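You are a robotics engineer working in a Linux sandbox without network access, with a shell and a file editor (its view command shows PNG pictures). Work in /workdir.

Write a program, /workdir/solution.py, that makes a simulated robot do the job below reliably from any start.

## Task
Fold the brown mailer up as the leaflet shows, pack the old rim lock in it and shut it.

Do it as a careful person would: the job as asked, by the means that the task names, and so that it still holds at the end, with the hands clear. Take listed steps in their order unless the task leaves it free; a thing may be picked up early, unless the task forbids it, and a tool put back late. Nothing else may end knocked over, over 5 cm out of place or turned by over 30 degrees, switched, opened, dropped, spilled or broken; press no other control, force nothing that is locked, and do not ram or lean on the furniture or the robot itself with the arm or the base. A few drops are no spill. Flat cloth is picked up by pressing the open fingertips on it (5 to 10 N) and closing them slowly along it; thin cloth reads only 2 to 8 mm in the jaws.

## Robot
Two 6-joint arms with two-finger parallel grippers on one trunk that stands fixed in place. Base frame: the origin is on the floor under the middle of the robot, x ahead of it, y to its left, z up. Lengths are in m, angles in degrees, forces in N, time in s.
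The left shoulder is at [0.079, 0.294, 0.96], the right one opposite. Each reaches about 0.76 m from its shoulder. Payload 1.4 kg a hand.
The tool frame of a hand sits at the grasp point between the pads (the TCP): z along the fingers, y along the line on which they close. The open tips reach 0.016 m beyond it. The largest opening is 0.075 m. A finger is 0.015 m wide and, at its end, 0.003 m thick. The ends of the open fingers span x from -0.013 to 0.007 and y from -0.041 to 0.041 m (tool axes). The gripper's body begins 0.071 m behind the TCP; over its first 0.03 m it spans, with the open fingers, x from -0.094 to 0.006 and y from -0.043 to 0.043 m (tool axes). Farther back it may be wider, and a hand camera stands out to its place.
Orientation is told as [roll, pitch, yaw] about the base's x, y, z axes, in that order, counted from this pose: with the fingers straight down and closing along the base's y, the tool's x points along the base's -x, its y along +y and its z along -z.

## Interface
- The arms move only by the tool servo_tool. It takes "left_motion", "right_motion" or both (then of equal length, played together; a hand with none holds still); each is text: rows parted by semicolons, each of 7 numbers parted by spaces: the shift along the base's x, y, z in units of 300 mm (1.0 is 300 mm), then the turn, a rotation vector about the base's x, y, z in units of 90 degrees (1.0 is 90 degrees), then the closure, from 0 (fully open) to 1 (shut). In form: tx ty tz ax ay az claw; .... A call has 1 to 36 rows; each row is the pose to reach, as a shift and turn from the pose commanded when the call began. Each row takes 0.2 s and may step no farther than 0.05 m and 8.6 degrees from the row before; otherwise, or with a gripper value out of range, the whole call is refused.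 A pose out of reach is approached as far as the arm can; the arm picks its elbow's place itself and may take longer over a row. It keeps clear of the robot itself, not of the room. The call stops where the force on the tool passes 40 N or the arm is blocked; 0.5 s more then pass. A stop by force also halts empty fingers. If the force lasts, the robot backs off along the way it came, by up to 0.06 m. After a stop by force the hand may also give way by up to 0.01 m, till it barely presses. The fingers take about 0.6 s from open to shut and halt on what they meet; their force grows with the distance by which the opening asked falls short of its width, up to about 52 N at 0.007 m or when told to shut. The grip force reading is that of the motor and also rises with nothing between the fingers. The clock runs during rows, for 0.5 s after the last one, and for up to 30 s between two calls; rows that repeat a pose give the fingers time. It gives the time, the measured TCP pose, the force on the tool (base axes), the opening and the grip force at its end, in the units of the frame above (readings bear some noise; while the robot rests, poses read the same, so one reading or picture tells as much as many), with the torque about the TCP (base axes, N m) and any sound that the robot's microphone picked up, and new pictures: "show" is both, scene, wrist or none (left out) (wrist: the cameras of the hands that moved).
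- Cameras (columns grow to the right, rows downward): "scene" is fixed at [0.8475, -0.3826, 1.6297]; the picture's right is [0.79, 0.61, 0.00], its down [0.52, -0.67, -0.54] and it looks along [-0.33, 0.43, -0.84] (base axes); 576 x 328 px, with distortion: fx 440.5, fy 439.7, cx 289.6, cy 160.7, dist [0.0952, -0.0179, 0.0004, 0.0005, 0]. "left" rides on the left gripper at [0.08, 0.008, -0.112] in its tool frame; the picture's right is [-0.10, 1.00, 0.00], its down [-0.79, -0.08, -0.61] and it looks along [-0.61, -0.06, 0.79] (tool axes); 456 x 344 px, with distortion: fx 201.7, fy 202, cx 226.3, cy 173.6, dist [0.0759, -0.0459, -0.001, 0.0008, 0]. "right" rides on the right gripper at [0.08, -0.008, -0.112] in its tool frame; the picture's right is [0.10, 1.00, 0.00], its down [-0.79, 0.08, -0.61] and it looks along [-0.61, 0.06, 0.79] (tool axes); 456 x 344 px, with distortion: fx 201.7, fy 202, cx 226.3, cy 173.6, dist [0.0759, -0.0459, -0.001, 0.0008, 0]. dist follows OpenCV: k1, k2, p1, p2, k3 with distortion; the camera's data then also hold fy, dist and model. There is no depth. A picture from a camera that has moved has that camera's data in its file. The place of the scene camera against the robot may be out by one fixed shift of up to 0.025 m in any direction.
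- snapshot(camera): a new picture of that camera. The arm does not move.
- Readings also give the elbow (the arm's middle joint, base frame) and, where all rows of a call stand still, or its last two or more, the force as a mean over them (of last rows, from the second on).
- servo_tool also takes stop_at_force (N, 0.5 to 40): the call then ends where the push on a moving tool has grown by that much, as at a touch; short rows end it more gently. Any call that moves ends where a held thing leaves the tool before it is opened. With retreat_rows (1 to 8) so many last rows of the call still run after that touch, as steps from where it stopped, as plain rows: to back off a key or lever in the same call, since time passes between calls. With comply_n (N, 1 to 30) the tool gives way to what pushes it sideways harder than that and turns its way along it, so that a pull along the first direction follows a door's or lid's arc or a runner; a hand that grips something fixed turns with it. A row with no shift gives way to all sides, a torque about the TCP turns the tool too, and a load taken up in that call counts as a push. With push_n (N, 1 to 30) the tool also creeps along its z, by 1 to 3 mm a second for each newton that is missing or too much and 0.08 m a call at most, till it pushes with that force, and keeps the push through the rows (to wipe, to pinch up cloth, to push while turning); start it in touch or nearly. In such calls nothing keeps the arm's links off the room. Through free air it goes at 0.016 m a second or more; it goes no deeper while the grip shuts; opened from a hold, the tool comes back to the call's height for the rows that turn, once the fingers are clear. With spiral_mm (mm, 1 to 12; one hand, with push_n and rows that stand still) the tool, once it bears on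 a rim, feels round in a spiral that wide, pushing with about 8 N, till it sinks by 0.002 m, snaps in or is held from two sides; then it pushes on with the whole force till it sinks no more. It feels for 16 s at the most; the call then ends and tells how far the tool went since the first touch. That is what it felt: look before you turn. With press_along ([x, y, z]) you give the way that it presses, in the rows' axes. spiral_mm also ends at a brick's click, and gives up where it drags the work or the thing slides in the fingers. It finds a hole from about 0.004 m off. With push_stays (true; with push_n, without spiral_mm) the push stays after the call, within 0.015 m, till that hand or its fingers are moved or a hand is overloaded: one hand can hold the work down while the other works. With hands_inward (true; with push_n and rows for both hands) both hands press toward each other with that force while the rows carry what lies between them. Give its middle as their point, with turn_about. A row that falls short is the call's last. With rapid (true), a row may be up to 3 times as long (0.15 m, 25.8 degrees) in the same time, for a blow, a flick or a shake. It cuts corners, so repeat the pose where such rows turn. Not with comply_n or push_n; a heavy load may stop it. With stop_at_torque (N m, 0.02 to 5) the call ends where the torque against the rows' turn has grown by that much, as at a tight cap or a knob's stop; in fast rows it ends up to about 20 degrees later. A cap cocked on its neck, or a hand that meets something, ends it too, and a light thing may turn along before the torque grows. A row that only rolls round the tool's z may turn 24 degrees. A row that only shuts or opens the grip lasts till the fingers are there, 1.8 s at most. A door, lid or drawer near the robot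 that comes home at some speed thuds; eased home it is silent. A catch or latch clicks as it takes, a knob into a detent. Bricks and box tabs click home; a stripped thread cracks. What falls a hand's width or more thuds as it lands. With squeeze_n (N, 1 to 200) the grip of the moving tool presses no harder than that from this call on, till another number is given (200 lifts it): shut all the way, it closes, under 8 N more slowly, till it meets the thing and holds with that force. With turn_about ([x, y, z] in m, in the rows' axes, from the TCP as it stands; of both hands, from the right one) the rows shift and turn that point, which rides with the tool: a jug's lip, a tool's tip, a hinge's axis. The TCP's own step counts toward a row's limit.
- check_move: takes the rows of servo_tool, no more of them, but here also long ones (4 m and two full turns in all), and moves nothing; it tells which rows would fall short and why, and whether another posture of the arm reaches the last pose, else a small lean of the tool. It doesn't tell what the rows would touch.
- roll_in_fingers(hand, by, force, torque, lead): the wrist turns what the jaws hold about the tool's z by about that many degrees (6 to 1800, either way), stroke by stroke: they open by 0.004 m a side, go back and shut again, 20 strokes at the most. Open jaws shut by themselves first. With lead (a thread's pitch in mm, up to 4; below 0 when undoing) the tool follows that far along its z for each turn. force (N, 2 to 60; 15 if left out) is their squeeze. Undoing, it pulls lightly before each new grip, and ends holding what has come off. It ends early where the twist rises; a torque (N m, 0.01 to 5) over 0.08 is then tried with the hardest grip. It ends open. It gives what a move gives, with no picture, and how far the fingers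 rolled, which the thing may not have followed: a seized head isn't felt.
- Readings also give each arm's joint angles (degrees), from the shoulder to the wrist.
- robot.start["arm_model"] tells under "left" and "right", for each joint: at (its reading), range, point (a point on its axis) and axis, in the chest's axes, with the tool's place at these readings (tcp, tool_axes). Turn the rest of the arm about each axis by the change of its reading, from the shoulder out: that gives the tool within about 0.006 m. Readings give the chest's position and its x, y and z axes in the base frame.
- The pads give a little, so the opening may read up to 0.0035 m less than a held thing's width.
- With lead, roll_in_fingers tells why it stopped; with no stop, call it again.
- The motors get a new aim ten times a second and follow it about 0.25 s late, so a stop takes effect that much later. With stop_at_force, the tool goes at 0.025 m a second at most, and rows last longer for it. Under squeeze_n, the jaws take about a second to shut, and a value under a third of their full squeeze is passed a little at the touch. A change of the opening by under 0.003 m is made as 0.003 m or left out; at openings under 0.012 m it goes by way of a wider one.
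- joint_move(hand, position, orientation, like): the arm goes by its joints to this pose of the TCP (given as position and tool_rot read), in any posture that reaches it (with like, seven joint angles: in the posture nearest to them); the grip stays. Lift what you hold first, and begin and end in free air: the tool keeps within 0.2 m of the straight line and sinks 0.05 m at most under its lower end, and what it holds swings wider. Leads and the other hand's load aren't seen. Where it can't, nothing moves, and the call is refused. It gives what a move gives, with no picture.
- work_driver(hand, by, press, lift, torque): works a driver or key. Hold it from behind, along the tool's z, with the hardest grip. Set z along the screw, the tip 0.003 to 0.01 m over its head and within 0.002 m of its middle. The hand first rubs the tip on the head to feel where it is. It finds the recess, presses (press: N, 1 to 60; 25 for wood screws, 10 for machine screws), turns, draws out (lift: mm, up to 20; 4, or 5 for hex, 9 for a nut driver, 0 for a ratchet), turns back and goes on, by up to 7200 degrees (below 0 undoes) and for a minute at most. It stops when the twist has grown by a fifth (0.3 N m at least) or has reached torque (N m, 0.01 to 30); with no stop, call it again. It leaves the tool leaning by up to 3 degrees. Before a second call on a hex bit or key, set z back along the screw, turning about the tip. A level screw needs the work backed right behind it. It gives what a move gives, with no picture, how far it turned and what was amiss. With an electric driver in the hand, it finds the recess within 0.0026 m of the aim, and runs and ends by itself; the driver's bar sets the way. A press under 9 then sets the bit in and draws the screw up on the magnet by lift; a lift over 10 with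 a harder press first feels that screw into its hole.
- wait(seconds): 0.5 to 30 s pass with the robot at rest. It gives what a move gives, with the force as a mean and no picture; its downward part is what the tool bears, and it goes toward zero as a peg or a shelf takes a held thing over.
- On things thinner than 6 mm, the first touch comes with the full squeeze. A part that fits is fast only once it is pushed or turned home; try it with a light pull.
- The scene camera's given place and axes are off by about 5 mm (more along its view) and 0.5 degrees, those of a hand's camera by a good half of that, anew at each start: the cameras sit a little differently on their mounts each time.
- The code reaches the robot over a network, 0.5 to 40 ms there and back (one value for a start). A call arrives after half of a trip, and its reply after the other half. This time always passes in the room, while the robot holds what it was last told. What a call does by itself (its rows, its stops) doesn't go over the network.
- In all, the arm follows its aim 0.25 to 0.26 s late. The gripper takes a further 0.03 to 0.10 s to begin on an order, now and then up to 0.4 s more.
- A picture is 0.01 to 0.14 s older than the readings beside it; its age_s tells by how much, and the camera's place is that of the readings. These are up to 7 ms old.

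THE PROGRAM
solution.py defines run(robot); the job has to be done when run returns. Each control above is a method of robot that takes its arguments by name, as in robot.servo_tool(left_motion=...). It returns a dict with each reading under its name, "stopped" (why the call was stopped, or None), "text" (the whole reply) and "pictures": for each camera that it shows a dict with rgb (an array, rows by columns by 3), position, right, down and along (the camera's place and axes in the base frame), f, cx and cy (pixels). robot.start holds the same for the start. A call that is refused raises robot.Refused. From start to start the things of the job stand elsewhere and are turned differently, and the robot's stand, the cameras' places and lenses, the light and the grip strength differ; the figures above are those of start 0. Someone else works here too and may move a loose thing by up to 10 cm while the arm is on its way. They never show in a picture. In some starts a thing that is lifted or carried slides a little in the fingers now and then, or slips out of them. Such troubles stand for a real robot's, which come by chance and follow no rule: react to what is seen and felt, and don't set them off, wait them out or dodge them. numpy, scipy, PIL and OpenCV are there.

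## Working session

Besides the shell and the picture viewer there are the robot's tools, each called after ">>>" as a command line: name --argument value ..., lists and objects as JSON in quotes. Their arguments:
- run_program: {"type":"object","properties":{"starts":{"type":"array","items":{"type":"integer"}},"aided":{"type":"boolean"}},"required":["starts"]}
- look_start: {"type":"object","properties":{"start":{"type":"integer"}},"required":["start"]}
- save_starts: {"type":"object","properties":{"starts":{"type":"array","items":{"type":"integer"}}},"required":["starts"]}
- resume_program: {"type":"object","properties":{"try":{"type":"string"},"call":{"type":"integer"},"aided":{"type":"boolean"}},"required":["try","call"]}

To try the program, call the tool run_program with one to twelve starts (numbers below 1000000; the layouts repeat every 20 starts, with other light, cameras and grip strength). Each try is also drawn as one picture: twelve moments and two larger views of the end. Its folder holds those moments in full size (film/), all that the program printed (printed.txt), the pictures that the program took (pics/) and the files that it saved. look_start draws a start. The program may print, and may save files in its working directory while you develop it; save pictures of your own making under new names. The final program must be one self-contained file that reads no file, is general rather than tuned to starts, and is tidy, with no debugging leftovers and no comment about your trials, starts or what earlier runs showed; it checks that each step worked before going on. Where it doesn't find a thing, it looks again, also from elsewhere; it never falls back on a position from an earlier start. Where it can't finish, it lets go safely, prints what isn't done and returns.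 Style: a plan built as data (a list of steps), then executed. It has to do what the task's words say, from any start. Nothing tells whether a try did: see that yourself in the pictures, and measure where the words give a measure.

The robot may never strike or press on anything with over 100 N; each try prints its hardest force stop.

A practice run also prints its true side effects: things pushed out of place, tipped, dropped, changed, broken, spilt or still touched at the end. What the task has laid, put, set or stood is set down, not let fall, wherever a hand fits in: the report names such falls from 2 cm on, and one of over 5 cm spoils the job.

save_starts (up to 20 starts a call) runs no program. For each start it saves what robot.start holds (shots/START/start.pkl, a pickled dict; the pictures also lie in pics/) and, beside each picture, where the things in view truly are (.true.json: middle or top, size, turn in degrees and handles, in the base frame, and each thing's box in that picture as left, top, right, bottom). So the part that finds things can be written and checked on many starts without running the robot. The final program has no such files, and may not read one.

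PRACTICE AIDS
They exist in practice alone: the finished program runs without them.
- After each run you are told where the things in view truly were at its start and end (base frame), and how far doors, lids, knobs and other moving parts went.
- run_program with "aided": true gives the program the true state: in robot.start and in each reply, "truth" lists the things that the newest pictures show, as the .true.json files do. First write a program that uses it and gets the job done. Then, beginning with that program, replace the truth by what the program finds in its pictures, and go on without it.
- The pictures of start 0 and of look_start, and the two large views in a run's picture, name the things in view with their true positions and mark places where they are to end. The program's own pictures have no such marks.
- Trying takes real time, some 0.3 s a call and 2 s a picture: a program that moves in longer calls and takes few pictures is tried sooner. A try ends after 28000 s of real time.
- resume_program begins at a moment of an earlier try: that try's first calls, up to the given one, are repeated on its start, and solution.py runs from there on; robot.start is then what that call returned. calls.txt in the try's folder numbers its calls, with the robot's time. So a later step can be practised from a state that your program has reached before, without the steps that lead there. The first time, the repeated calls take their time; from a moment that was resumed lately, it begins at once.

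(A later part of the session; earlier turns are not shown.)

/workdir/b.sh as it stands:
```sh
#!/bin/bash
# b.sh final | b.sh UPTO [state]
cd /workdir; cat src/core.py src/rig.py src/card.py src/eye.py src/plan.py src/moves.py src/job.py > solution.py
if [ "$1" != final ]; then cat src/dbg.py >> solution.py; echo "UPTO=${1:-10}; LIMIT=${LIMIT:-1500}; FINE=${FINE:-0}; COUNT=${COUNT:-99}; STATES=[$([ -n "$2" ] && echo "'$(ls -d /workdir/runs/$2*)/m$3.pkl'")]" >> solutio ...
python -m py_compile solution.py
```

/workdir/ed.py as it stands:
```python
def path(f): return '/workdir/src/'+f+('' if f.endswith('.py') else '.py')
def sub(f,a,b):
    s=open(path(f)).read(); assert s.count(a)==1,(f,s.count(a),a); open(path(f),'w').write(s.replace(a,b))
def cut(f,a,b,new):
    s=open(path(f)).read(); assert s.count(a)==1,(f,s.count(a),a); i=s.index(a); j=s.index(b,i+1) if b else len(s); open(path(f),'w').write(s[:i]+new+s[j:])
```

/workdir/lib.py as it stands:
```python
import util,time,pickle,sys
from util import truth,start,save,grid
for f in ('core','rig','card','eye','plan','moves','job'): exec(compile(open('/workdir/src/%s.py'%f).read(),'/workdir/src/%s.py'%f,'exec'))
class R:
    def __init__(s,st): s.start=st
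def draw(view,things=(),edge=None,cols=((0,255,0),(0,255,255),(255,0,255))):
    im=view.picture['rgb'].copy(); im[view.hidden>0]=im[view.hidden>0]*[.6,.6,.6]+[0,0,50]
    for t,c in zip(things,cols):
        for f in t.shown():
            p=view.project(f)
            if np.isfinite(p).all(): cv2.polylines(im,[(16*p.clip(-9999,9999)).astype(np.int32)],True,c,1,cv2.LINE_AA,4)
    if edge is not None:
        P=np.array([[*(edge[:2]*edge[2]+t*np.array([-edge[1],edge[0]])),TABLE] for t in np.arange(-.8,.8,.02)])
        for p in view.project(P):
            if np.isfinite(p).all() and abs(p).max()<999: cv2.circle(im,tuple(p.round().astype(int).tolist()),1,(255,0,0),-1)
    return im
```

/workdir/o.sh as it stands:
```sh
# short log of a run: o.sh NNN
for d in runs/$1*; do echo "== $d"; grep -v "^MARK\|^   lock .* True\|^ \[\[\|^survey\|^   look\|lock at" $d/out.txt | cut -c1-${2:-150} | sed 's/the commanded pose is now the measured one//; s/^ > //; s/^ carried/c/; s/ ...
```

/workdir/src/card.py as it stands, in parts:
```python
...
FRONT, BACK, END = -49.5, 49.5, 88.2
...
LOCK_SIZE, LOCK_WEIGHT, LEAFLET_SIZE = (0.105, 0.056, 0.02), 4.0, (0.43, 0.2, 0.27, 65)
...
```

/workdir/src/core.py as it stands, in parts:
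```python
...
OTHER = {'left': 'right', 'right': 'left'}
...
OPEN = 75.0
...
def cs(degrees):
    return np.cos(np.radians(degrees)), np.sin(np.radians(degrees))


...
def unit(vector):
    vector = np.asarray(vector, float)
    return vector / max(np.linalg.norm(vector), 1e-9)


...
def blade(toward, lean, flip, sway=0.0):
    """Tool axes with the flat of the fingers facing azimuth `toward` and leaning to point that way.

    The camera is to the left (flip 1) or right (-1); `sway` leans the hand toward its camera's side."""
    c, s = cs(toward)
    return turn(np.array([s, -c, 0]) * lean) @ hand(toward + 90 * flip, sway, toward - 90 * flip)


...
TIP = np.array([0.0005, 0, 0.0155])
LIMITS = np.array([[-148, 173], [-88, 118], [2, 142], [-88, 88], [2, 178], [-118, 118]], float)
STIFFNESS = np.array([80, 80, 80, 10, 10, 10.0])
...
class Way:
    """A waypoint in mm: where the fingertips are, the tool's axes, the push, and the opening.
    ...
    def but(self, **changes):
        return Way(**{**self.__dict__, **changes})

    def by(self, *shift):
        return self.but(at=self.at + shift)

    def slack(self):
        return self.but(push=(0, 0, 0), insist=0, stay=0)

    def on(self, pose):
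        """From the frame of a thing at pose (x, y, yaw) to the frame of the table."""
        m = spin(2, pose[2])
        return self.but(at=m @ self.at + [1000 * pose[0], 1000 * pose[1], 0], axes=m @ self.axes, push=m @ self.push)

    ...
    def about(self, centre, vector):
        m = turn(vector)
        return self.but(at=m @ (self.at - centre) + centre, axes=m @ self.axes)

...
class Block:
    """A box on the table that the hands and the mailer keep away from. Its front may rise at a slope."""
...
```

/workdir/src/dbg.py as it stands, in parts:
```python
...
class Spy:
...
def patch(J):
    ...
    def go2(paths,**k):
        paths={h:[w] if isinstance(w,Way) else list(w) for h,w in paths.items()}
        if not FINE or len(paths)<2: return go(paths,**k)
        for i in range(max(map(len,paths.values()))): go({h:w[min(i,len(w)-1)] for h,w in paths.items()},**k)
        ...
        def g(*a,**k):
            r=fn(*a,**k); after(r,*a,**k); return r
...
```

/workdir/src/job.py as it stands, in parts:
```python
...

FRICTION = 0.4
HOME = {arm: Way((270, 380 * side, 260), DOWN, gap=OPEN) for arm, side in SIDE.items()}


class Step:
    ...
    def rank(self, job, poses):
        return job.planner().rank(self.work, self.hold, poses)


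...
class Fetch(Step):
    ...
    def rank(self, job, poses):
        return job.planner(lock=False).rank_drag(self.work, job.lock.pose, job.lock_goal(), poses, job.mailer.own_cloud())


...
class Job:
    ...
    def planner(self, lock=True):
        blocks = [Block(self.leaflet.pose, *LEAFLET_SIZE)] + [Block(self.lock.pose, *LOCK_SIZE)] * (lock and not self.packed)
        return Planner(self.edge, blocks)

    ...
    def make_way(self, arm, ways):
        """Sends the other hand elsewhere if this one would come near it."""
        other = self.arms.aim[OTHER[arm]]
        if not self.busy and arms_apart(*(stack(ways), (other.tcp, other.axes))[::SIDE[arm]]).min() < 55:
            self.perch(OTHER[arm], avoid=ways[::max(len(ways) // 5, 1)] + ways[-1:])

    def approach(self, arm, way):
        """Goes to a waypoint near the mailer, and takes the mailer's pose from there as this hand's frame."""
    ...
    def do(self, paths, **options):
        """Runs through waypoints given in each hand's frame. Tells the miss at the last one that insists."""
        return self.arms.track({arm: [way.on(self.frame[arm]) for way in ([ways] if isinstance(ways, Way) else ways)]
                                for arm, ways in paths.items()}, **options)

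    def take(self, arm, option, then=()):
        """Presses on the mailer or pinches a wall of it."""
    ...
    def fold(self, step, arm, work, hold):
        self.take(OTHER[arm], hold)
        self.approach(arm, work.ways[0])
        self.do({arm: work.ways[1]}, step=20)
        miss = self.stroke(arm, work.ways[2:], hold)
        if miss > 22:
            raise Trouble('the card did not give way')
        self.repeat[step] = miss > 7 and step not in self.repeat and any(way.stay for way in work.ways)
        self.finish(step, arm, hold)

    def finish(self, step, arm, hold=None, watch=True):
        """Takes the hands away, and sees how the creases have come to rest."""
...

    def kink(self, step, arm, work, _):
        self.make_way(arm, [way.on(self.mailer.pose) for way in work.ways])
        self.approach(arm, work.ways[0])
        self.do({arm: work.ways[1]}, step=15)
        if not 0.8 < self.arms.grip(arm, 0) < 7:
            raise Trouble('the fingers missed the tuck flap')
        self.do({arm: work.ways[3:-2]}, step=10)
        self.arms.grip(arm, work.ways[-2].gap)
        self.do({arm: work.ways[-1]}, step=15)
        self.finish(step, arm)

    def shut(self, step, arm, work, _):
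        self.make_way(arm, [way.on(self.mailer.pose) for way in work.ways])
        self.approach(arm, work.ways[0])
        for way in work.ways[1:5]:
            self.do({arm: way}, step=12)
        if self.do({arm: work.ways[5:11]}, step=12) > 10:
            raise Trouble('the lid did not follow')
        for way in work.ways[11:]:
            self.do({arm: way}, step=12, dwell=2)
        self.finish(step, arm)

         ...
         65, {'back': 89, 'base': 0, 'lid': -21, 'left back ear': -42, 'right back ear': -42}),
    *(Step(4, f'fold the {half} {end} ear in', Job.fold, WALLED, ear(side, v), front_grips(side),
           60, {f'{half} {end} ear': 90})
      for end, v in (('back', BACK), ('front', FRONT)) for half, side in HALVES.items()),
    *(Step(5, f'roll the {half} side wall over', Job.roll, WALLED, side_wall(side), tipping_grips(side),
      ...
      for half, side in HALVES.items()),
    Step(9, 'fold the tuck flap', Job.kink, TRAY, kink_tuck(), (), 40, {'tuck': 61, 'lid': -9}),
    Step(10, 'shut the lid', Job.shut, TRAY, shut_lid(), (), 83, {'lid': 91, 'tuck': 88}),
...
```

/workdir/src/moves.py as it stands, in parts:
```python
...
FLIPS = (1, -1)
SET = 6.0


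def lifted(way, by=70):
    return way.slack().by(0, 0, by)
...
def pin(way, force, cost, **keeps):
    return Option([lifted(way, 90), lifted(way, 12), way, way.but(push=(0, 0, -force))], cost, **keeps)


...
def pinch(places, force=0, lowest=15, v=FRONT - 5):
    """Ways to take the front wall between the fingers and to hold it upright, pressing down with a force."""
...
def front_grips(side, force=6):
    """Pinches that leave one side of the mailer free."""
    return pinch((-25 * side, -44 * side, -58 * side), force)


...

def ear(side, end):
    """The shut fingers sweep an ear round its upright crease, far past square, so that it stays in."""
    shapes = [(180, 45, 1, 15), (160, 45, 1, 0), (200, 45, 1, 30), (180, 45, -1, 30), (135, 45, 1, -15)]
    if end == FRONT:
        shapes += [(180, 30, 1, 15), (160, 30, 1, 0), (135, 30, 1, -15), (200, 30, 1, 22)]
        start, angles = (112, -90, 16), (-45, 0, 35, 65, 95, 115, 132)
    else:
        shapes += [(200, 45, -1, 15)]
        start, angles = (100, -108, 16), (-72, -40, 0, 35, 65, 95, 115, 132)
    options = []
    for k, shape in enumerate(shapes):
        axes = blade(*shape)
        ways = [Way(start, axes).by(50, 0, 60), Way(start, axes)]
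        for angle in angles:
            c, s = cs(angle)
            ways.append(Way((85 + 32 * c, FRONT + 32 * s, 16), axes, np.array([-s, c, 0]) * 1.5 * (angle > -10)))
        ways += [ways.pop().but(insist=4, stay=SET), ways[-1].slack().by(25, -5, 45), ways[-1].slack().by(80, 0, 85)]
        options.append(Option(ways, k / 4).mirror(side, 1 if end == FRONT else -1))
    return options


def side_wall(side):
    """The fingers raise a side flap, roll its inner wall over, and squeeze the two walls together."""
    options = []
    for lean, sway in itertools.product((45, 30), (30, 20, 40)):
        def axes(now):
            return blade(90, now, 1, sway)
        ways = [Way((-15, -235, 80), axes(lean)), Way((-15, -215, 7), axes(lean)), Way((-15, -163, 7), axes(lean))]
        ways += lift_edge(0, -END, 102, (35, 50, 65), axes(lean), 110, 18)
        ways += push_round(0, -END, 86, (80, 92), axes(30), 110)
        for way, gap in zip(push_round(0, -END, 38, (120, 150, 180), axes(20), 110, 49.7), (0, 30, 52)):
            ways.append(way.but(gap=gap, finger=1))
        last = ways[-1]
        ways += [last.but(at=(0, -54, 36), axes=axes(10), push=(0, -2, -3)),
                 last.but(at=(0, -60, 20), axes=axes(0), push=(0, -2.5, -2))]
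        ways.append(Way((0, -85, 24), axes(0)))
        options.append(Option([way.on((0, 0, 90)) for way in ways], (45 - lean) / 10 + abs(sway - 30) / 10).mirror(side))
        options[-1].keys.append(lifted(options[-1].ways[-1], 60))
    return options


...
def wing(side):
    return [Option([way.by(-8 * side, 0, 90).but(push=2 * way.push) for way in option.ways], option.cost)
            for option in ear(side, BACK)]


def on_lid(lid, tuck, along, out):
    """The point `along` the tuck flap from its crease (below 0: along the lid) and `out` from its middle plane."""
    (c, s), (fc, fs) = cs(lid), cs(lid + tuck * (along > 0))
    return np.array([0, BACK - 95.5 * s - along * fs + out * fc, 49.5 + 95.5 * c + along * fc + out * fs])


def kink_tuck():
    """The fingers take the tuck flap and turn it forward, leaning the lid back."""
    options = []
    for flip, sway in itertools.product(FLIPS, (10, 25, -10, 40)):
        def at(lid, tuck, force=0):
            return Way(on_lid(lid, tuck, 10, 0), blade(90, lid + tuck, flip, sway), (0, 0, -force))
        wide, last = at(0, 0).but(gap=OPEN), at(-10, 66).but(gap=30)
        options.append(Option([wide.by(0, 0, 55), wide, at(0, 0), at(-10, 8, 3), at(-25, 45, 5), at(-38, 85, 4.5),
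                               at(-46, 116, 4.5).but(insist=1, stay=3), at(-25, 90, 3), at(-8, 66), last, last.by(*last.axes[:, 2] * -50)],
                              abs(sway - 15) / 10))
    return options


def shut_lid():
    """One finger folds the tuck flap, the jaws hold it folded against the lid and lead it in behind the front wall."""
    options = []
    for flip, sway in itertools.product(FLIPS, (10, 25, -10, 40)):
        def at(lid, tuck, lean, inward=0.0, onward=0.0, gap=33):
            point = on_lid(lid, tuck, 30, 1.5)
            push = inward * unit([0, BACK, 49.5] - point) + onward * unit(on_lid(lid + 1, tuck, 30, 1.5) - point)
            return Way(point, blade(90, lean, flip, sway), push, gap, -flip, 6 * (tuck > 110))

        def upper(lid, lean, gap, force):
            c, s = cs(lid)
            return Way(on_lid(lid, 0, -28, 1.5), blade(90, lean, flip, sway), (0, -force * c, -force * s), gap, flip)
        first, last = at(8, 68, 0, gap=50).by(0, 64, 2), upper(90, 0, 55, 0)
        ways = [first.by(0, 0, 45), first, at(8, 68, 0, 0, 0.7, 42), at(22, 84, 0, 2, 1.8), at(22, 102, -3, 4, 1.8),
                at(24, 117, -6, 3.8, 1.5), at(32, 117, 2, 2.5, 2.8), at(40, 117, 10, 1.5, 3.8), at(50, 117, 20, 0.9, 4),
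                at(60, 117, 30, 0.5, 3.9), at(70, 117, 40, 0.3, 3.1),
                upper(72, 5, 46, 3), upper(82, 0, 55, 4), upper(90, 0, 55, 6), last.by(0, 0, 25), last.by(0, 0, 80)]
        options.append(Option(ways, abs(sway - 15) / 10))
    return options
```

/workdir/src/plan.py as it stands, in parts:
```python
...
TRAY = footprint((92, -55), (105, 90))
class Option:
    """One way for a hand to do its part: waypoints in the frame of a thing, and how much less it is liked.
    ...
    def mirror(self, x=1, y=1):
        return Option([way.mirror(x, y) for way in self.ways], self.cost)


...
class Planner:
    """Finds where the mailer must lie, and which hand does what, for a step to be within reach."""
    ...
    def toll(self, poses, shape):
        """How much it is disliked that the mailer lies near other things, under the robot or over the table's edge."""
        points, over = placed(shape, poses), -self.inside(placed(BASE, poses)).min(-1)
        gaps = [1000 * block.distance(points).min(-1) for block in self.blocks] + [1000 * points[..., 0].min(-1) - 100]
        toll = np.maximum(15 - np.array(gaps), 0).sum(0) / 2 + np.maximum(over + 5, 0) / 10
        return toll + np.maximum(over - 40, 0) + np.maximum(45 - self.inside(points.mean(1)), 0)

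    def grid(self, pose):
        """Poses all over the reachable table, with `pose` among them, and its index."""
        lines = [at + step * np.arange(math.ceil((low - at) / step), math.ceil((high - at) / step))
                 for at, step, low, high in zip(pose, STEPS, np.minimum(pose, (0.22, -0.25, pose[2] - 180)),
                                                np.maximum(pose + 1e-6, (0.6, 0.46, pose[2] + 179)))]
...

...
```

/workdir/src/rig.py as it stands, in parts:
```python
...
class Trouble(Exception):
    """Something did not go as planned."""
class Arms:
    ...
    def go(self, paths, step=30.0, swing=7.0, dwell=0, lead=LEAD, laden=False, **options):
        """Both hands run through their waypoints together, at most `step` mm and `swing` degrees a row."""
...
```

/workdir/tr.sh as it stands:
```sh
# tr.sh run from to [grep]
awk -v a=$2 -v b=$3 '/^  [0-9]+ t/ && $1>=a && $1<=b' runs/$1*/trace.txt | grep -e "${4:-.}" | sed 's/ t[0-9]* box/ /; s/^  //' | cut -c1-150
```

```bash
cd /workdir && cat > /tmp/p.py <<'E'
from ed import *
sub('core',"[[-148, 173], [-88, 118]","[[-148, 95], [-88, 118]")
sub('job',"""        blocks = [Block(self.leaflet.pose, *LEAFLET_SIZE)] + [Block(self.lock.pose, *LOCK_SIZE)] * (lock and not self.packed)
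        return Planner(self.edge, blocks)""","""        blocks = [POLE, Block(self.leaflet.pose, *LEAFLET_SIZE), Block(self.lock.pose, *LOCK_SIZE)]
        return Planner(self.edge, blocks if lock and not self.packed else blocks[:2])""")
sub('job',"FRICTION = 0.4\n","FRICTION = 0.4\nPOLE = Block((0, 0, 0), 0.07, 0.07, 1.0)\n")
cut('moves',"def ear(side, end):","def side_wall(side):",'''def sweep(axes, start, angles):
    """The shut fingers sweep a flap round an upright crease at the front right, far past square, so that it stays in."""
    ways = [Way(start, axes).by(50, 0, 60), Way(start, axes)]
    for angle, c, s in zip(angles, *cs(angles)):
        ways.append(Way((85 + 32 * c, FRONT + 32 * s, 16), axes, np.array([-s, c, 0]) * 1.5 * (angle > -10)))
    return ways[:-1] + [ways[-1].but(insist=4, stay=SET), ways[-2].slack().by(25, -5, 45), ways[-2].slack().by(80, 0, 85)]


def front_ear(side):
    shapes = SWEEPS + [(180, 30, 1, 15), (160, 30, 1, 0), (135, 30, 1, -15), (200, 30, 1, 22)]
    return [Option(sweep(blade(*shape), (112, -90, 16), (-45, *SWEPT)), k / 4).mirror(side) for k, shape in enumerate(shapes)]


def back_sweeps():
    return [sweep(blade(*shape), (100, -108, 16), (-72, -40, *SWEPT)) for shape in SWEEPS + [(200, 45, -1, 15)]]


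def back_ear(side):
    """The sweep bends the back wall outward, where its ears would prop the side walls, so it is pushed upright again."""
    options = []
    for k, ways in enumerate(back_sweeps()):
        behind, round_back = ways[1].but(at=(80, FRONT - 30, 16)), [way.slack() for way in ways[-4:2:-1]]
        against = behind.but(at=(78, FRONT - 5, 16), push=(0, 2.5, 0))
        options.append(Option(ways[:-2] + round_back + [behind, *[against] * 3, behind, ways[0]], k / 4).mirror(side, -1))
    return options


''')
sub('moves',"""    return [Option([way.by(-8 * side, 0, 90).but(push=2 * way.push) for way in option.ways], option.cost)
            for option in ear(side, BACK)]""","""    return [Option([way.by(-8, 0, 90).but(push=2 * way.push) for way in ways], k / 4).mirror(side, -1)
            for k, ways in enumerate(back_sweeps())]""")
sub('moves',"SET = 6.0\n","""SET = 6.0
SWEEPS = [(180, 45, 1, 15), (160, 45, 1, 0), (200, 45, 1, 30), (180, 45, -1, 30), (135, 45, 1, -15)]
SWEPT = (0, 35, 65, 95, 115, 132)
""")
sub('job',"WALLED, ear(side, v), front_grips(side),","WALLED, ear(side), front_grips(side),")
sub('job',"for end, v in (('back', BACK), ('front', FRONT))","for end, ear in (('back', back_ear), ('front', front_ear))")
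sub('moves',"blade(90, lid + tuck, flip, sway), (0, 0, -force))","blade(90, lid + tuck, flip, sway), (0, force * lid / 160, -force))")
sub('moves',"""at(-25, 45, 5), at(-38, 85, 4.5),
                               at(-46, 116, 4.5).but(insist=1, stay=3), at(-25, 90, 3), at(-8, 66), last, last.by(*last.axes[:, 2] * -50)],
                              abs(sway - 15) / 10))""","""at(-25, 45, 6), at(-38, 85, 6),
                               at(-46, 116, 6).but(insist=1, stay=3), at(-25, 90, 3), at(-8, 66), last,
                               last.by(*last.axes[:, 2] * -50)], abs(sway - 15) / 10))""")
sub('job','''        self.make_way(arm, [way.on(self.mailer.pose) for way in work.ways])
        self.approach(arm, work.ways[0])
        self.do({arm: work.ways[1]}, step=15)
        if not 0.8''','''        """Folds the tuck flap, taking it where it stands if an earlier try has left it bent."""
        lid, tuck = (self.mailer['lid'], self.mailer['tuck']) if self.mailer['lid'] + self.mailer['tuck'] > 15 else (0, 0)
        start = [way.about(on_lid(0, 0, 0, 0), (min(tuck, 70 - lid), 0, 0)).about((0, BACK, 49.5), (lid, 0, 0))
                 for way in work.ways[:2]]
        self.make_way(arm, [way.on(self.mailer.pose) for way in start + work.ways])
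        self.approach(arm, start[0])
        self.do({arm: start[1]}, step=15)
        if not 0.8''')
sub('dbg',"if not FINE or len(paths)<2: return go(paths,**k)","if not FINE or k.get('step',30)>20: return go(paths,**k)")
E
python /tmp/p.py; FINE=1 ./b.sh 10 073_start0 589
```

```text
(no output)
```

>>> resume_program --try "073_start0" --call 589 --aided true

```text
start 0: the program ran to its end; ended at 1206 s after 206 calls; force stops 0; side effects: none; picture: runs/074_start0/film.png
truly, at the start (base frame, m): brown mailer middle [0.443, 0.029, 0.741], turned -53.0 degrees; old rim lock middle [0.684, -0.074, 0.75], turned -79.0 degrees; brown mailer inside top [0.447, 0.031, 0.743], turned -53.0 degrees; brown mailer left inner wall middle [0.344, 0.162, 0.741], turned to 0.0 degrees (shut 90.0, open 0.0); brown mailer left wall top middle [0.36, 0.14, 0.741], turned to -0.0 degrees (shut 90.0, open 0.0); brown mailer left outer wall middle [0.376, 0.119, 0.741], turned to -0.0 degrees (shut 90.0, open 0.0); brown mailer left back ear middle [0.438, 0.157, 0.741], turned to 0.0 degrees (shut 90.0, open 0.0); brown mailer left front ear middle [0.322, 0.07, 0.741], turned to -0.0 degrees (shut 90.0, open 0.0); brown mailer left lid wing middle [0.504, 0.192, 0.741], turned to 0.0 degrees (shut 90.0, open 0.0); brown mailer back wall middle [0.502, 0.073, 0.741], turned to -0.0 degrees (shut 90.0, open 0.0); brown mailer front wall middle [0.385, -0.015, 0.741], turned to 0.0 degrees (shut 90.0, open 0.0); brown mailer lid middle [0.56, 0.116, 0.741], turned to -0.0 degrees (shut 90.0, open 0.0); brown mailer tuck flap middle [0.615, 0.156, 0.741], turned to -0.0 degrees (shut 90.0, open 0.0); brown mailer right back ear middle [0.565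, -0.013, 0.741], turned to 0.0 degrees (shut 90.0, open 0.0); brown mailer right outer wall middle [0.511, -0.062, 0.741], turned to -0.0 degrees (shut 90.0, open 0.0); brown mailer right front ear middle [0.449, -0.1, 0.741], turned to -0.0 degrees (shut 90.0, open 0.0)
truly, at the end (base frame, m): brown mailer middle [0.539, 0.083, 0.741], turned -93.0 degrees; old rim lock middle [0.538, 0.072, 0.753], turned -94.0 degrees; brown mailer inside top [0.543, 0.083, 0.743], turned -93.0 degrees; brown mailer tuck flap middle [0.504, 0.085, 0.868], turned to -19.8 degrees (shut 90.0, open 0.0); brown mailer left lid wing middle [0.544, 0.161, 0.807], turned to 89.2 degrees (shut 90.0, open 0.0); brown mailer lid middle [0.551, 0.083, 0.82], turned to 50.5 degrees (shut 90.0, open 0.0); brown mailer left wall top middle [0.543, 0.169, 0.789], turned to 91.9 degrees (shut 90.0, open 0.0); brown mailer left front ear middle [0.515, 0.17, 0.764], turned to 89.4 degrees (shut 90.0, open 0.0); brown mailer left inner wall middle [0.543, 0.165, 0.766], turned to 87.2 degrees (shut 90.0, open 0.0); brown mailer left outer wall middle [0.543, 0.172, 0.766], turned to 89.4 degrees (shut 90.0, open 0.0); brown mailer front wall middle [0.49, 0.086, 0.765], turned to 90.2 degrees (shut 90.0, open 0.0); brown mailer right lid wing middle [0.536, 0.006, 0.807], turned to 87.3 degrees (shut 90.0, open 0.0); brown mailer right wall top middle [0.535, -0.002, 0.789], turned to 92.4 degrees (shut 90.0, open 0.0); brown mailer back wall middle [0.588, 0.081, 0.766], turned to 90.1 degrees (shut 90.0, open 0.0); brown mailer right outer wall middle [0.535, -0.005, 0.766], turned to 89.4 degrees (shut 90.0, open 0.0); brown mailer right inner wall middle [0.535, 0.002, 0.766], turned to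 86.8 degrees (shut 90.0, open 0.0)
truly, parts that move: brown mailer left inner wall turns from 90 (shut) to 0 (open) degrees: 0 at the start, 0 to 111.8 on the way, 87.2 at the end; brown mailer left wall top turns from 90 (shut) to 0 (open) degrees: -0 at the start, -0 to 92.2 on the way, 91.9 at the end; brown mailer left outer wall turns from 90 (shut) to 0 (open) degrees: -0 at the start, -0 to 90.1 on the way, 89.4 at the end; brown mailer left back ear turns from 90 (shut) to 0 (open) degrees: 0 at the start, -68.6 to 140.7 on the way, 89.4 at the end; brown mailer left front ear turns from 90 (shut) to 0 (open) degrees: -0 at the start, -0 to 151.8 on the way, 89.4 at the end; brown mailer left lid wing turns from 90 (shut) to 0 (open) degrees: 0 at the start, 0 to 151.7 on the way, 89.2 at the end; brown mailer back wall turns from 90 (shut) to 0 (open) degrees: -0 at the start, -0 to 157.6 on the way, 90.1 at the end; brown mailer front wall turns from 90 (shut) to 0 (open) degrees: 0 at the start, -0.3 to 112.2 on the way, 90.2 at the end
shut the lid: the lid did not follow
fold the tuck flap: the mailer is not where it was
fold the tuck flap: the fingers missed the card
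fold the tuck flap: the mailer has moved
```

```bash
cd /workdir && bash o.sh 074; bash tr.sh 074_start0 596 665 | cut -d' ' -f1- | awk '{k=$0; sub(/^[0-9]+ /,"",k); if(k!=p) print; p=k}' | head -60
```

```text
== runs/074_start0
tuck flap: right m25 7/None; shut the lid: right m25 7/None; shut the lid: right m25 7/None; TROUBLE 693 the lid did not follow; tuck flap: right m25 7/None; tuck flap: right m20 7/None; TROUBLE 732 the mailer is not where it was; tuck flap: right m23 7/None; TROUBLE 776 the fingers missed the card; TROUBLE 789 the mailer has moved; END t1206 real322 ['tuck flap', 'shut the lid']; 
596 (326 166 -110) |r(0 54 152) e(1 -1 -3) w2 li=-1
597 (327 166 -109) |r(3 67 151) e(1 -4 -2) w2 li=-7 tu=2
598 (328 166 -109) |r(2 75 149) e(1 -15 4) w2 li=-11 tu=29
599 (328 166 -109) |r(1 101 136) e(-1 -3 5) w2 ba=89 li=-29 tu=78
600 (341 161 -109) |r(0 98 130) e(-1 -1 10) w2 li=26 tu=89 tilt=42
601 (343 161 -109) |r(0 96 128) e(-2 0 9) w2 li=28 tilt=45
602 (343 160 -109) |r(-1 96 128) e(-2 0 9) w2 
603 (344 160 -109) |r(0 95 127) e(-2 0 8) w2 li=31 tilt=47
604 (345 160 -109) |r(0 95 127) e(-2 0 7) w2 
605 (345 160 -109) |r(0 94 126) e(-2 0 6) w2 li=35 tilt=50
606 (331 164 -108) |r(1 80 145) e(-1 0 5) w2 li=16 tu=75 tilt=24
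607 (327 166 -109) |r(1 58 153) e(0 -1 3) w2 li=8 tu=59 tilt=7
608 (327 167 -109) |r(0 57 150) e(-2 -2 1) w30 li=6 tu=49 tilt=1
609 (327 167 -109) |r(33 30 170) e(-1 0 -1) w30 li=10
610 (327 167 -109) |r(220 50 258) e(-2 2 3) w74 
614 (327 167 -109) |r(2 77 198) e(1 0 -2) w50 
618 (327 167 -109) |r(1 79 152) e(1 1 -2) w50 
619 (327 167 -109) |r(0 12 153) e(1 -2 0) w44 li=22
620 (327 167 -109) |r(0 -14 132) e(0 -5 1) w33 ba=91 li=39 tu=53
621 (327 167 -109) |r(1 -19 121) e(1 -13 -1) w33 li=46 tu=55
622 (371 145 -110) |r(-1 -44 104) e(5 9 -11) w33 li=56 tu=53
623 (371 145 -110) |r(-1 -44 105) e(5 8 -9) w33 
624 (371 145 -110) |r(-2 -45 106) e(4 8 -8) w33 
625 (371 145 -110) |r(-4 -46 109) e(2 7 -6) w33 tu=49
626 (371 145 -110) |r(-5 -50 109) e(0 3 -5) w33 
627 (371 145 -110) |r(-4 -65 103) e(2 -4 -2) w33 li=61
628 (371 145 -110) |r(-4 -65 103) e(2 -4 -2) w33 
630 (371 145 -110) |r(-4 -64 103) e(2 -3 -2) w33 
631 (371 145 -110) |r(-4 -63 103) e(2 -3 -2) w33 
632 (371 145 -110) |r(-3 -71 92) e(2 -3 -4) w33 li=65
633 (371 145 -110) |r(-3 -71 92) e(2 -3 -4) w33 
634 (371 145 -110) |r(-3 -70 92) e(2 -2 -4) w33 
637 (371 145 -110) |r(-3 -77 76) e(3 -2 -6) w33 li=70
638 (371 145 -110) |r(-2 -78 75) e(3 -3 -7) w33 
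639 (371 145 -110) |r(-2 -76 75) e(3 -1 -7) w33 
640 (371 145 -110) |r(-3 -77 75) e(3 -2 -7) w33 
641 (371 145 -110) |r(-3 -75 75) e(3 0 -7) w32 
642 (371 145 -110) |r(-2 -78 66) e(3 1 -1) w33 
643 (371 145 -110) |r(-3 -79 65) e(3 1 -2) w33 li=72
644 (371 145 -110) |r(-3 -78 65) e(3 1 -2) w33 
645 (371 145 -110) |r(-3 -79 65) e(2 1 -2) w33 
646 (371 145 -110) |r(-3 -79 66) e(2 0 -2) w33 
647 (371 145 -110) |r(-4 -80 52) e(1 2 0) w33 li=75
648 (384 139 -109) |r(8 -81 52) e(16 -10 -20) w47 li=44
649 (384 139 -109) |r(10 -81 39) e(18 -7 -22) w55 
650 (384 139 -109) |r(26 -84 15) e(34 -8 -36) w55 
651 (384 139 -109) |r(-8 -76 75) e(0 -1 -1) w55 
652 (384 139 -109) |r(-9 -76 129) e(-1 -1 -2) w55 
653 (384 139 -109) |r(213 -62 236) e(-1 0 0) w75 
660 (384 139 -109) |r(0 75 200) e(1 -2 0) w50 
664 (384 139 -109) |r(-2 76 155) e(1 -1 0) w50 
665 (384 139 -109) |r(0 6 147) e(1 -7 -5) w44 
```

```bash
cd /workdir && for r in 073_start9 072_start2 072_start9; do n=$(grep -m1 "MARK.*stage 9" runs/$r/out.txt | awk '{print $2}'); echo $r; bash tr.sh $r $((n+5)) $((n+18)) "=" ; grep "lock at" runs/$r/trace.txt | tail -1; done; bash tr.sh 073_start0 470 560 | tail -1; grep "lock at" runs/073_start0/trace.txt | tail -4; grep -n "kink\|tuck" dev/e2*.py | cut -c1-220 | tail -12
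```

```text
073_start9
531 (322 184 -118) |r(-6 59 154) e(0 1 -1) w2 li=-3 tu=2
532 (322 184 -117) |r(-4 120 119) e(1 2 0) w2 ba=88 li=-28 tu=114 tilt=15
534 (318 186 -118) |r(-5 69 150) e(1 2 0) w2 li=-13 tu=73 tilt=0
535 (318 186 -118) |r(-7 67 148) e(0 0 -1) w30 tu=64
    570 lock at (331 176 753) 64.0
072_start2
    573 lock at (358 256 753) -18.0
072_start9
577 (330 177 -115) |r(-6 61 154) e(1 1 -1) w2 li=-3 tu=2
578 (330 178 -115) |r(-6 120 118) e(0 1 -2) w2 ba=88 li=-31 tu=114 tilt=11
580 (328 179 -115) |r(-5 69 149) e(1 2 -1) w2 li=-13 tu=72 tilt=0
581 (328 179 -115) |r(-4 69 148) e(1 2 -1) w30 tu=65
    794 lock at (321 190 753) 70.0
558 (326 166 -110) |r(192 26 285) e(1 0 1) w75 
    597 lock at (368 137 771) -109.0
    603 lock at (348 144 758) -109.0
    605 lock at (345 145 753) -109.0
    660 lock at (361 134 753) -124.0
dev/e24.py:2:    g=Dev(robot,'/workdir/runs/054_start3/s2.pkl'); g.setup(); g.only=('lid','tuck'); g.A={'front':90,'back':90,'lid':-20,**{a+' '+b:90 for a in SIDE for b in('front ear','back ear','outer','top','inner')}}
dev/e25.py:2:    g=Dev(robot,'/workdir/runs/055_start3/lock.pkl'); g.setup(); g.P.blocks=g.P.blocks[:1]; g.only=('lid','tuck','back wall')
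dev/e26.py:2:    g=Dev(robot,'/workdir/runs/058_start3/kink.pkl'); g.setup(); g.P.blocks=g.P.blocks[:1]; g.only=('lid','tuck')
```

```bash
cd /workdir && cat > /tmp/p.py <<'E'
from ed import *
sub('moves',"(0, force * lid / 160, -force))","(0, 0, -force))")
sub('moves',"at(-25, 45, 6), at(-38, 85, 6),\n                               at(-46, 116, 6)","at(-25, 45, 4.5), at(-38, 85, 4.5),\n                               at(-46, 116, 4.5)")
sub('job',"    def kink(self, step, arm, work, _):","    def kink(self, step, arm, work, hold):")
sub('job',"""        self.make_way(arm, [way.on(self.mailer.pose) for way in start + work.ways])
        self.approach(arm, start[0])""","""        self.take(OTHER[arm], hold)
        self.approach(arm, start[0])""")
sub('job',"""        self.do({arm: work.ways[-1]}, step=15)
        self.finish(step, arm)""","""        self.do({arm: work.ways[-1]}, step=15)
        self.finish(step, arm, hold)""")
sub('job',"kink_tuck(), (), 40, {'tuck': 61, 'lid': -9}),","kink_tuck(), pinch((25, -25, 45, -45, 58, -58), 5, 31, FRONT),\n         48, {'tuck': 63, 'lid': -13}),")
E
python /tmp/p.py; export OMP_NUM_THREADS=1; python kin.py 0 1 2 3 4 > /tmp/k0.txt & python kin.py 8 9 13 15 18 > /tmp/k1.txt; wait; cat /tmp/k0.txt /tmp/k1.txt | sed 's/calls.*//'
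```

```text
0 [lr4 44 -3 -31] 1r23 2r22 [r9 49 4 29] 3l25 4l14 [l15 44 17 -91] 4r25 4r25 4l25 5l25 5r25 6r25 6r10 [l4 37 17 -106] 7l21 8l22 8r17 9r8 !c-7 10r21 | t565 cpu44 
1 [l4 34 22 -9] 1r25 2r25 3l13 [l11 41 24 -84] 4r25 4r25 4l23 4l23 5r25 5l13 [l17 34 29 96] 7l25 8r15 [l8 34 29 -144] 8r25 [l12 30 24 85] 9r8 !c-7 10l24 | t552 cpu30 
2 [lr7 31 19 -7] 1r10 2r9 3l13 [l10 38 24 -82] 4r25 4r25 4l15 4l14 [l3 41 19 -82] 5l23 5r16 [l16 36 22 83] 7l25 8r22 8l24 [l1 32 22 83] 9r8 !c-7 10l25 !m-16[359. 215.  52.][12. 55. 74. 91. 97. 94.] | t553 cpu38 
3 [l5 34 -8 -16] 1r22 2r21 3l25 [l13 44 2 -91] 4r25 4l25 4r25 4l22 5r25 5l25 7r19 [l2 42 -1 -91] 8l25 8r18 [l2 40 -5 -84] 9l8 !c-7 10l25 | t531 cpu48 
4 [lr2 31 9 -25] [lr2 31 8 -43] [l6 29 -4 -43] [l4 34 -10 -43] 1r24 2r22 [r9 34 -0 2] 3l25 [l16 41 -13 -88] 4l25 4r25 4l25 4r20 5r25 5l25 [l13 36 12 -103] 7r25 8l25 8r14 9r8 !c-7 10r25 | t596 cpu64 
8 [lr1 26 28 -25] !m-8 !m-8 !m-8 [lr7 33 22 0] 1r25 2r24 3l11 [l12 38 22 -90] 4l25 4r25 4l25 4r23 5l24 5r14 [l17 33 25 90] 7l24 8l17 8r16 [l3 30 23 86] 9r8 !c-7 10l25 | t576 cpu49 
9 [l4 35 24 46] [lr2 35 22 29] [lr2 35 21 11] [lr3 35 16 -4] 1r25 2r25 3l25 [l12 40 21 -94] 4r25 4l25 4r25 4l25 5l25 5r17 [l15 35 24 86] 7l25 8r23 8l19 [l2 29 23 83] 9r8 !c-7 10l25 | t605 cpu41 
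13 [lr2 47 18 -87] [lr2 47 17 -69] [lr5 42 12 -54] [l2 37 12 -54] 1r25 2r24 [l12 45 17 51] 3l24 4r23 4r17 [l11 42 15 -84] 4r25 4r25 5r24 5l25 7r25 8r25 [l9 42 15 51] 8r25 [l2 41 11 66] 9r8 !c-7 10r25 | t629 cpu97 
15 [l6 33 17 -14] 1r25 2r25 3l14 [l11 40 20 -89] 4r25 4l25 4r25 4l25 5r23 5l14 [l16 35 25 91] 7l24 8r23 8l17 [l3 34 21 80] 9r8 !c-7 10l25 !m-19[377. 202.  52.][ 6. 59. 69. 92. 83. 86.] | t549 cpu36 
18 [lr1 32 2 -58] [lr1 32 2 -43] [lr2 32 2 -25] [lr4 32 -6 -10] 1r19 2r18 3l25 [l13 42 -11 -85] 4r25 4l25 4l23 4r13 5r25 5l25 [l10 42 7 -70] 7r25 8r25 [l7 32 7 -115] 8l25 9r8 !c-7 10r17 | t606 cpu58 
```

```bash
cd /workdir && cat > /tmp/t.py <<'E'
from lib import *
LAY=pickle.load(open('layouts.pkl','rb'))
def kk(lid,tuck):
    options = []
    for flip, sway in itertools.product(FLIPS, (10, 25, -10, 40)):
        def at(lid, tuck, force=0):
            return Way(on_lid(lid, tuck, 10, 0), blade(90, lid + tuck, flip, sway), (0, 0, -force))
        wide, last = at(0, 0).but(gap=OPEN), at(-10, 66).but(gap=30)
        options.append(Option([wide.by(0, 0, 55), wide, at(0, 0), at(-10, 8, 3), at(lid*.6, 45, 4.5), at(lid*.8, 85, 4.5),
                               at(lid,tuck, 6).but(insist=1, stay=3), at(-20, 90, 3), at(-8, 66), last,
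                               last.by(*last.axes[:, 2] * -50)], abs(sway - 15) / 10))
    return options
def ledge(leans):
    return [pin(Way((78*side,-25,50),blade(90+90*side+sk*side,lean,flip,sway)),6,0) for side in(1,-1) for lean in leans for flip in FLIPS for sway in (10,) for sk in (0,-25)]
for i in (0,1,3,8):
    P=Planner(LAY[i][0],[POLE,Block(LAY[i][1],*LEAFLET_SIZE)]); g=P.grid(np.array([.35,.15,0.]))[0].reshape(-1,3); g=g[P.toll(g,TRAY)<3]
    sh=P.rank(shut_lid(),(),g)[:,1]>15; o=[]
    for nm,w,h in (('now',kk(-46,116),()),('-22',kk(-22,114),()),('-30',kk(-30,114),()),('ledge55',kk(-46,116),ledge((55,))),('ledge65',kk(-46,116),ledge((65,)))):
        r=P.rank(w,h,g)[:,1]>15; o.append('%s %d/%d'%(nm,r.sum(),(r&sh).sum()))
    print(i,len(g),sh.sum(),o)
E
python /tmp/t.py
```

```text
0 5015 3050 ['now 1904/1708', '-22 763/654', '-30 1706/1552', 'ledge55 296/225', 'ledge65 348/276']
1 2868 1637 ['now 827/774', '-22 148/132', '-30 702/659', 'ledge55 14/8', 'ledge65 63/56']
3 5626 3538 ['now 2508/2222', '-22 968/840', '-30 2265/2068', 'ledge55 591/500', 'ledge65 650/561']
8 2833 1632 ['now 774/729', '-22 128/116', '-30 655/619', 'ledge55 14/8', 'ledge65 63/56']
```

```bash
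cd /workdir && cat > /tmp/p.py <<'E'
from ed import *
sub('moves',"""at(-25, 45, 4.5), at(-38, 85, 4.5),
                               at(-46, 116, 4.5).but(insist=1, stay=3), at(-25, 90, 3), at(-8, 66), last,""","""at(-20, 45, 6), at(-24, 85, 7),
                               at(-26, 114, 7).but(insist=1, stay=3), at(-20, 90, 4), at(-10, 66), last,""")
sub('job',"    def kink(self, step, arm, work, hold):","    def kink(self, step, arm, work, _):")
sub('job',"""        self.take(OTHER[arm], hold)
        self.approach(arm, start[0])""","""        self.make_way(arm, [way.on(self.mailer.pose) for way in start + work.ways])
        self.approach(arm, start[0])""")
sub('job',"""        self.do({arm: work.ways[-1]}, step=15)
        self.finish(step, arm, hold)""","""        self.do({arm: work.ways[-1]}, step=15)
        self.finish(step, arm)""")
sub('job',"pinch((25, -25, 45, -45, 58, -58), 5, 31, FRONT),\n         48, {'tuck': 63, 'lid': -13}),","(), 48, {'tuck': 62, 'lid': -10}),")
E
python /tmp/p.py; FINE=1 COUNT=2 ./b.sh 10 073_start0 589
```

```text
(no output)
```

>>> resume_program --try "073_start0" --call 589 --aided true

```text
start 0: the program ran to its end; ended at 1047 s after 87 calls; force stops 0; side effects: none; picture: runs/075_start0/film.png
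truly, at the start (base frame, m): brown mailer middle [0.443, 0.029, 0.741], turned -53.0 degrees; old rim lock middle [0.684, -0.074, 0.75], turned -79.0 degrees; brown mailer inside top [0.447, 0.031, 0.743], turned -53.0 degrees; brown mailer left inner wall middle [0.344, 0.162, 0.741], turned to 0.0 degrees (shut 90.0, open 0.0); brown mailer left wall top middle [0.36, 0.14, 0.741], turned to -0.0 degrees (shut 90.0, open 0.0); brown mailer left outer wall middle [0.376, 0.119, 0.741], turned to -0.0 degrees (shut 90.0, open 0.0); brown mailer left back ear middle [0.438, 0.157, 0.741], turned to 0.0 degrees (shut 90.0, open 0.0); brown mailer left front ear middle [0.322, 0.07, 0.741], turned to -0.0 degrees (shut 90.0, open 0.0); brown mailer left lid wing middle [0.504, 0.192, 0.741], turned to 0.0 degrees (shut 90.0, open 0.0); brown mailer back wall middle [0.502, 0.073, 0.741], turned to -0.0 degrees (shut 90.0, open 0.0); brown mailer front wall middle [0.385, -0.015, 0.741], turned to 0.0 degrees (shut 90.0, open 0.0); brown mailer lid middle [0.56, 0.116, 0.741], turned to -0.0 degrees (shut 90.0, open 0.0); brown mailer tuck flap middle [0.615, 0.156, 0.741], turned to -0.0 degrees (shut 90.0, open 0.0); brown mailer right back ear middle [0.565, -0.013, 0.741], turned to 0.0 degrees (shut 90.0, open 0.0); brown mailer right outer wall middle [0.511, -0.062, 0.741], turned to -0.0 degrees (shut 90.0, open 0.0); brown mailer right front ear middle [0.449, -0.1, 0.741], turned to -0.0 degrees (shut 90.0, open 0.0)
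truly, at the end (base frame, m): brown mailer middle [0.37, 0.105, 0.741], turned -121.0 degrees; old rim lock middle [0.361, 0.094, 0.753], turned -118.0 degrees; brown mailer inside top [0.373, 0.103, 0.743], turned -121.0 degrees; brown mailer right lid wing middle [0.33, 0.038, 0.807], turned to 87.3 degrees (shut 90.0, open 0.0); brown mailer tuck flap middle [0.33, 0.129, 0.845], turned to 51.6 degrees (shut 90.0, open 0.0); brown mailer right wall top middle [0.326, 0.032, 0.789], turned to 92.4 degrees (shut 90.0, open 0.0); brown mailer lid middle [0.379, 0.099, 0.819], turned to 50.1 degrees (shut 90.0, open 0.0); brown mailer right outer wall middle [0.324, 0.029, 0.766], turned to 89.4 degrees (shut 90.0, open 0.0); brown mailer right inner wall middle [0.328, 0.035, 0.766], turned to 86.7 degrees (shut 90.0, open 0.0); brown mailer left lid wing middle [0.41, 0.171, 0.807], turned to 89.2 degrees (shut 90.0, open 0.0); brown mailer left wall top middle [0.414, 0.178, 0.789], turned to 92.0 degrees (shut 90.0, open 0.0); brown mailer left outer wall middle [0.416, 0.181, 0.766], turned to 89.4 degrees (shut 90.0, open 0.0); brown mailer front wall middle [0.328, 0.13, 0.765], turned to 90.7 degrees (shut 90.0, open 0.0); brown mailer back wall middle [0.412, 0.08, 0.766], turned to 91.2 degrees (shut 90.0, open 0.0)
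truly, parts that move: brown mailer left inner wall turns from 90 (shut) to 0 (open) degrees: 0 at the start, 0 to 87.2 on the way, 87.2 at the end; brown mailer left wall top turns from 90 (shut) to 0 (open) degrees: -0 at the start, -0 to 92 on the way, 92 at the end; brown mailer left outer wall turns from 90 (shut) to 0 (open) degrees: -0 at the start, -0 to 89.4 on the way, 89.4 at the end; brown mailer left back ear turns from 90 (shut) to 0 (open) degrees: 0 at the start, 0 to 0 on the way, 0 at the end; brown mailer left front ear turns from 90 (shut) to 0 (open) degrees: -0 at the start, -0 to -0 on the way, -0 at the end; brown mailer left lid wing turns from 90 (shut) to 0 (open) degrees: 0 at the start, 0 to 89.2 on the way, 89.2 at the end; brown mailer back wall turns from 90 (shut) to 0 (open) degrees: -0 at the start, -0 to 91.6 on the way, 91.2 at the end; brown mailer front wall turns from 90 (shut) to 0 (open) degrees: 0 at the start, 0 to 90.9 on the way, 90.7 at the end
```

```bash
cd /workdir && cat > tr.sh <<'E'
# tr.sh run from to [grep]
awk -v a=$2 -v b=$3 '/^  [0-9]+ t/ && $1>=a && $1<=b' runs/$1*/trace.txt | grep -e "${4:-.}" | sed 's/ t[0-9]* box/ /; s/^  //' | awk '{b=$2 $3 $4; if(b==p){$2="";$3="";$4=""}; p=b; print}' | tr -s ' ' | cut -c1-150
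E
bash o.sh 075; bash tr.sh 075_start0 590 680 "="
```

```text
== runs/075_start0
c left(45 -50 31) 4 to(356 112 -124) miss(-2 1 -1); tuck flap: right m25 5/None; shut the lid: right m25 5/None; END t1047 real133 ['shut the lid']; 
590 (326 166 -110) |l(47 -43 89) e(0 -1 -1) w75 fr=89 ba=91 li=-8 lo=89 lt=92 li=87 lw=89 ro=89 rt=92 ri=87 rw=87
594 |l(46 -44 30) e(0 -1 -1) w75 rfe=89
622 (354 113 -125) |r(-2 56 153) e(-1 1 -2) w2 li=-0
623 (354 113 -124) |r(-1 68 152) e(0 -4 -2) w2 li=-7 tu=3
624 |r(-1 74 151) e(-1 -10 2) w2 li=-11 tu=33
625 (353 114 -125) |r(-3 87 142) e(-1 0 0) w2 li=-23 tu=84
626 (351 114 -124) |r(-2 88 138) e(-1 -2 2) w2 ba=89 tu=113
629 (350 116 -124) |r(-1 85 144) e(-1 2 1) w2 li=-20 tu=91
630 (350 116 -125) |r(-1 71 151) e(0 3 2) w2 li=-10 tu=68
631 |r(-1 70 151) e(0 2 2) w30 tu=65
643 |r(-2 14 153) e(0 1 0) w42 ba=91 li=14
644 |r(-2 -11 132) e(0 -2 1) w32 li=30 tu=80
645 |r(-2 -12 124) e(0 -6 1) w32 li=35 tu=92
646 |r(-2 -13 119) e(0 -10 4) w32 li=37 tu=100
647 |r(-2 -13 116) e(0 -10 2) w33 tu=105
648 (378 95 -128) |r(-2 -21 111) e(-1 17 -3) w33 tu=100
649 |r(-1 -26 110) e(0 13 -4) w33 li=40
651 |r(1 -44 97) e(1 3 -8) w32 li=54 tu=76
654 |r(1 -45 98) e(1 2 -8) w32 tu=72
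656 (370 105 -121) |r(1 -48 96) e(3 -6 0) w32 tu=68
657 |r(0 -47 94) e(3 -6 -2) w32 li=57
661 |r(0 -52 78) e(3 -3 -4) w32 li=66 tu=70
666 |r(-2 -55 66) e(1 -2 -2) w32 li=72 tu=73
667 |r(-2 -56 50) e(1 -1 -3) w32 li=80
668 |r(2 -29 66) e(3 2 -6) w47 li=83 tu=62
669 |r(2 -27 61) e(4 6 1) w55 li=85 tu=48
670 |r(3 -27 59) e(4 7 8) w55 tu=43
671 |r(0 -29 76) e(2 6 0) w55 li=76 tu=52
672 |r(1 -31 129) e(2 4 -2) w55 li=50
```

```bash
cd /workdir && bash tr.sh 073_start9 543 574 "=";  bash tr.sh 072_start2 612 660 "="; grep "look" runs/075_start0/trace.txt | tail -4
```

```text
547 (318 186 -118) |r(-11 18 157) e(-4 1 4) w43 ba=91 li=7 tu=68
548 |r(-9 -6 133) e(-2 0 1) w34 li=21 tu=89
549 |r(-8 0 122) e(-1 2 0) w34 tu=110
550 |r(-8 2 118) e(-1 2 3) w34 tu=118
551 |r(-8 2 115) e(-1 2 1) w34 tu=121
552 |r(-7 -8 107) e(-1 0 2) w33 li=27 tu=125
553 |r(-7 -18 98) e(0 -2 2) w33 li=36
555 |r(-7 -28 81) e(0 -5 -1) w33 li=52 tu=122
560 |r(-7 -30 67) e(0 -4 0) w33 li=62
565 (318 187 -118) |r(-7 -33 54) e(-1 -5 2) w33 li=71
570 (334 172 -118) |r(-4 -19 61) e(8 6 -11) w46 li=84 tu=95
571 |r(-3 -19 53) e(9 9 -7) w55 li=90 tu=90
621 (354 248 163) |l(0 4 152) e(1 0 -1) w42 li=5 tu=78
622 |l(1 -18 130) e(2 1 -1) w33 li=20 tu=90
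623 |l(1 -12 119) e(2 3 -3) w33 tu=111
624 |l(1 -9 113) e(2 3 -1) w33 tu=122
629 |l(1 -20 105) e(1 1 0) w33 li=29
630 |l(1 -28 95) e(2 0 -1) w33 li=37
631 |l(1 -36 82) e(2 0 0) w33 li=47
632 |l(1 -40 67) e(2 -1 -1) w33 li=58
633 |l(2 -42 52) e(3 -1 0) w33 li=69
635 |l(1 -16 70) e(2 1 -2) w47 li=72 tu=102
636 |l(1 -16 59) e(2 4 -2) w55 li=82 tu=97
637 |l(1 -17 49) e(2 4 -2) w55 li=91 tu=88
   look 620 err(-1 6 1) cov0.84 
   look 636 err(0 6 1) cov0.96 
   look 641 err(-2 6 0) cov0.98 
   look 676 err(-1 6 0) cov0.99 
```

```bash
cd /workdir && cat > /tmp/p.py <<'E'
from ed import *
cut('moves',"def shut_lid():",None,'''def shut_lid():
    """One finger brings the lid forward and the other folds the tuck flap. Astride both, they lead it in behind the front wall."""
    options = []
    for flip, sway in itertools.product(FLIPS, (10, 25, -10, 40)):
        def astride(lid, tuck, lean, inward=0.0, onward=0.0):
            point, (c, s), (fc, fs) = on_lid(lid, tuck, 30, 1.5), cs(lean), cs(tuck)
            push = inward * unit([0, BACK, 49.5] - point) + onward * unit(on_lid(lid + 1, tuck, 30, 1.5) - point)
            corner = 7.5 * abs(cs(sway)[1]) * np.array([0, s, -c])
            gap = (1.5 + 30 * fs - 1.5 * fc) / cs(lid - lean)[0]
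            return Way(point - corner, blade(90, lean, flip, sway), push, gap, -flip, 4 * (tuck > 110))

        def behind(lid, lean, gap, force, depth=28):
            c, s = cs(lid)
            return Way(on_lid(lid, 0, -depth, 1.5), blade(90, lean, flip, sway), (0, -force * c, -force * s), gap, flip)
        first, last = behind(-24, -28, OPEN, 0, 8), behind(90, 0, 55, 0)
        ways = [first.by(0, 10, 50), first, behind(0, -28, OPEN, 0.5, 8), behind(20, -28, OPEN, 1.2, 7).but(insist=1.5),
                behind(20, -28, 38, 1.2, 7), astride(20, 70, -20, 0.3, 1.4), astride(21, 86, -14, 2.5, 1.6),
                astride(22, 102, -9, 4, 1.7), astride(24, 118, -6, 3.8, 1.5), astride(32, 118, 2, 2.5, 2.8),
                astride(40, 118, 10, 1.5, 3.8), astride(50, 118, 20, 0.9, 4), astride(60, 118, 30, 0.5, 3.9),
                astride(70, 118, 40, 0.3, 3.1), behind(72, 5, 46, 3), behind(82, 0, 55, 4), behind(90, 0, 55, 6),
                last.by(0, 0, 25), last.by(0, 0, 80)]
        options.append(Option(ways, abs(sway - 15) / 10))
        options[-1].keys += ways[-6:-2]
    return options
''')
sub('job',"""        for way in work.ways[1:5]:
            self.do({arm: way}, step=12)
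        if self.do({arm: work.ways[5:11]}, step=12) > 10:
            raise Trouble('the lid did not follow')
        for way in work.ways[11:]:""","""        for way in work.ways[1:8]:
            self.do({arm: way}, step=12)
        if self.do({arm: work.ways[8:-5]}, step=12) > 10:
            raise Trouble('the lid did not follow')
        for way in work.ways[-5:]:""")
E
python /tmp/p.py; cat > /tmp/t.py <<'E'
from lib import *
LAY=pickle.load(open('layouts.pkl','rb'))
for i in (0,1,3,8):
    P=Planner(LAY[i][0],[POLE,Block(LAY[i][1],*LEAFLET_SIZE)]); g=P.grid(np.array([.35,.15,0.]))[0].reshape(-1,3); g=g[P.toll(g,TRAY)<3]
    sh=P.rank(shut_lid(),(),g)[:,1]>15; r=P.rank(kink_tuck(),(),g)[:,1]>15
    print(i,len(g),sh.sum(),r.sum(),(r&sh).sum())
E
python /tmp/t.py; grep MARK runs/075_start0/out.txt; FINE=1 COUNT=2 ./b.sh 10 073_start0 589
```

```text
0 5015 1656 1206 798
1 2868 792 443 301
3 5626 1993 1731 1157
8 2833 768 395 269
MARK 589 t940 stage 9
MARK 636 t1003 stage 10
MARK 676 t1047 stage 10
```

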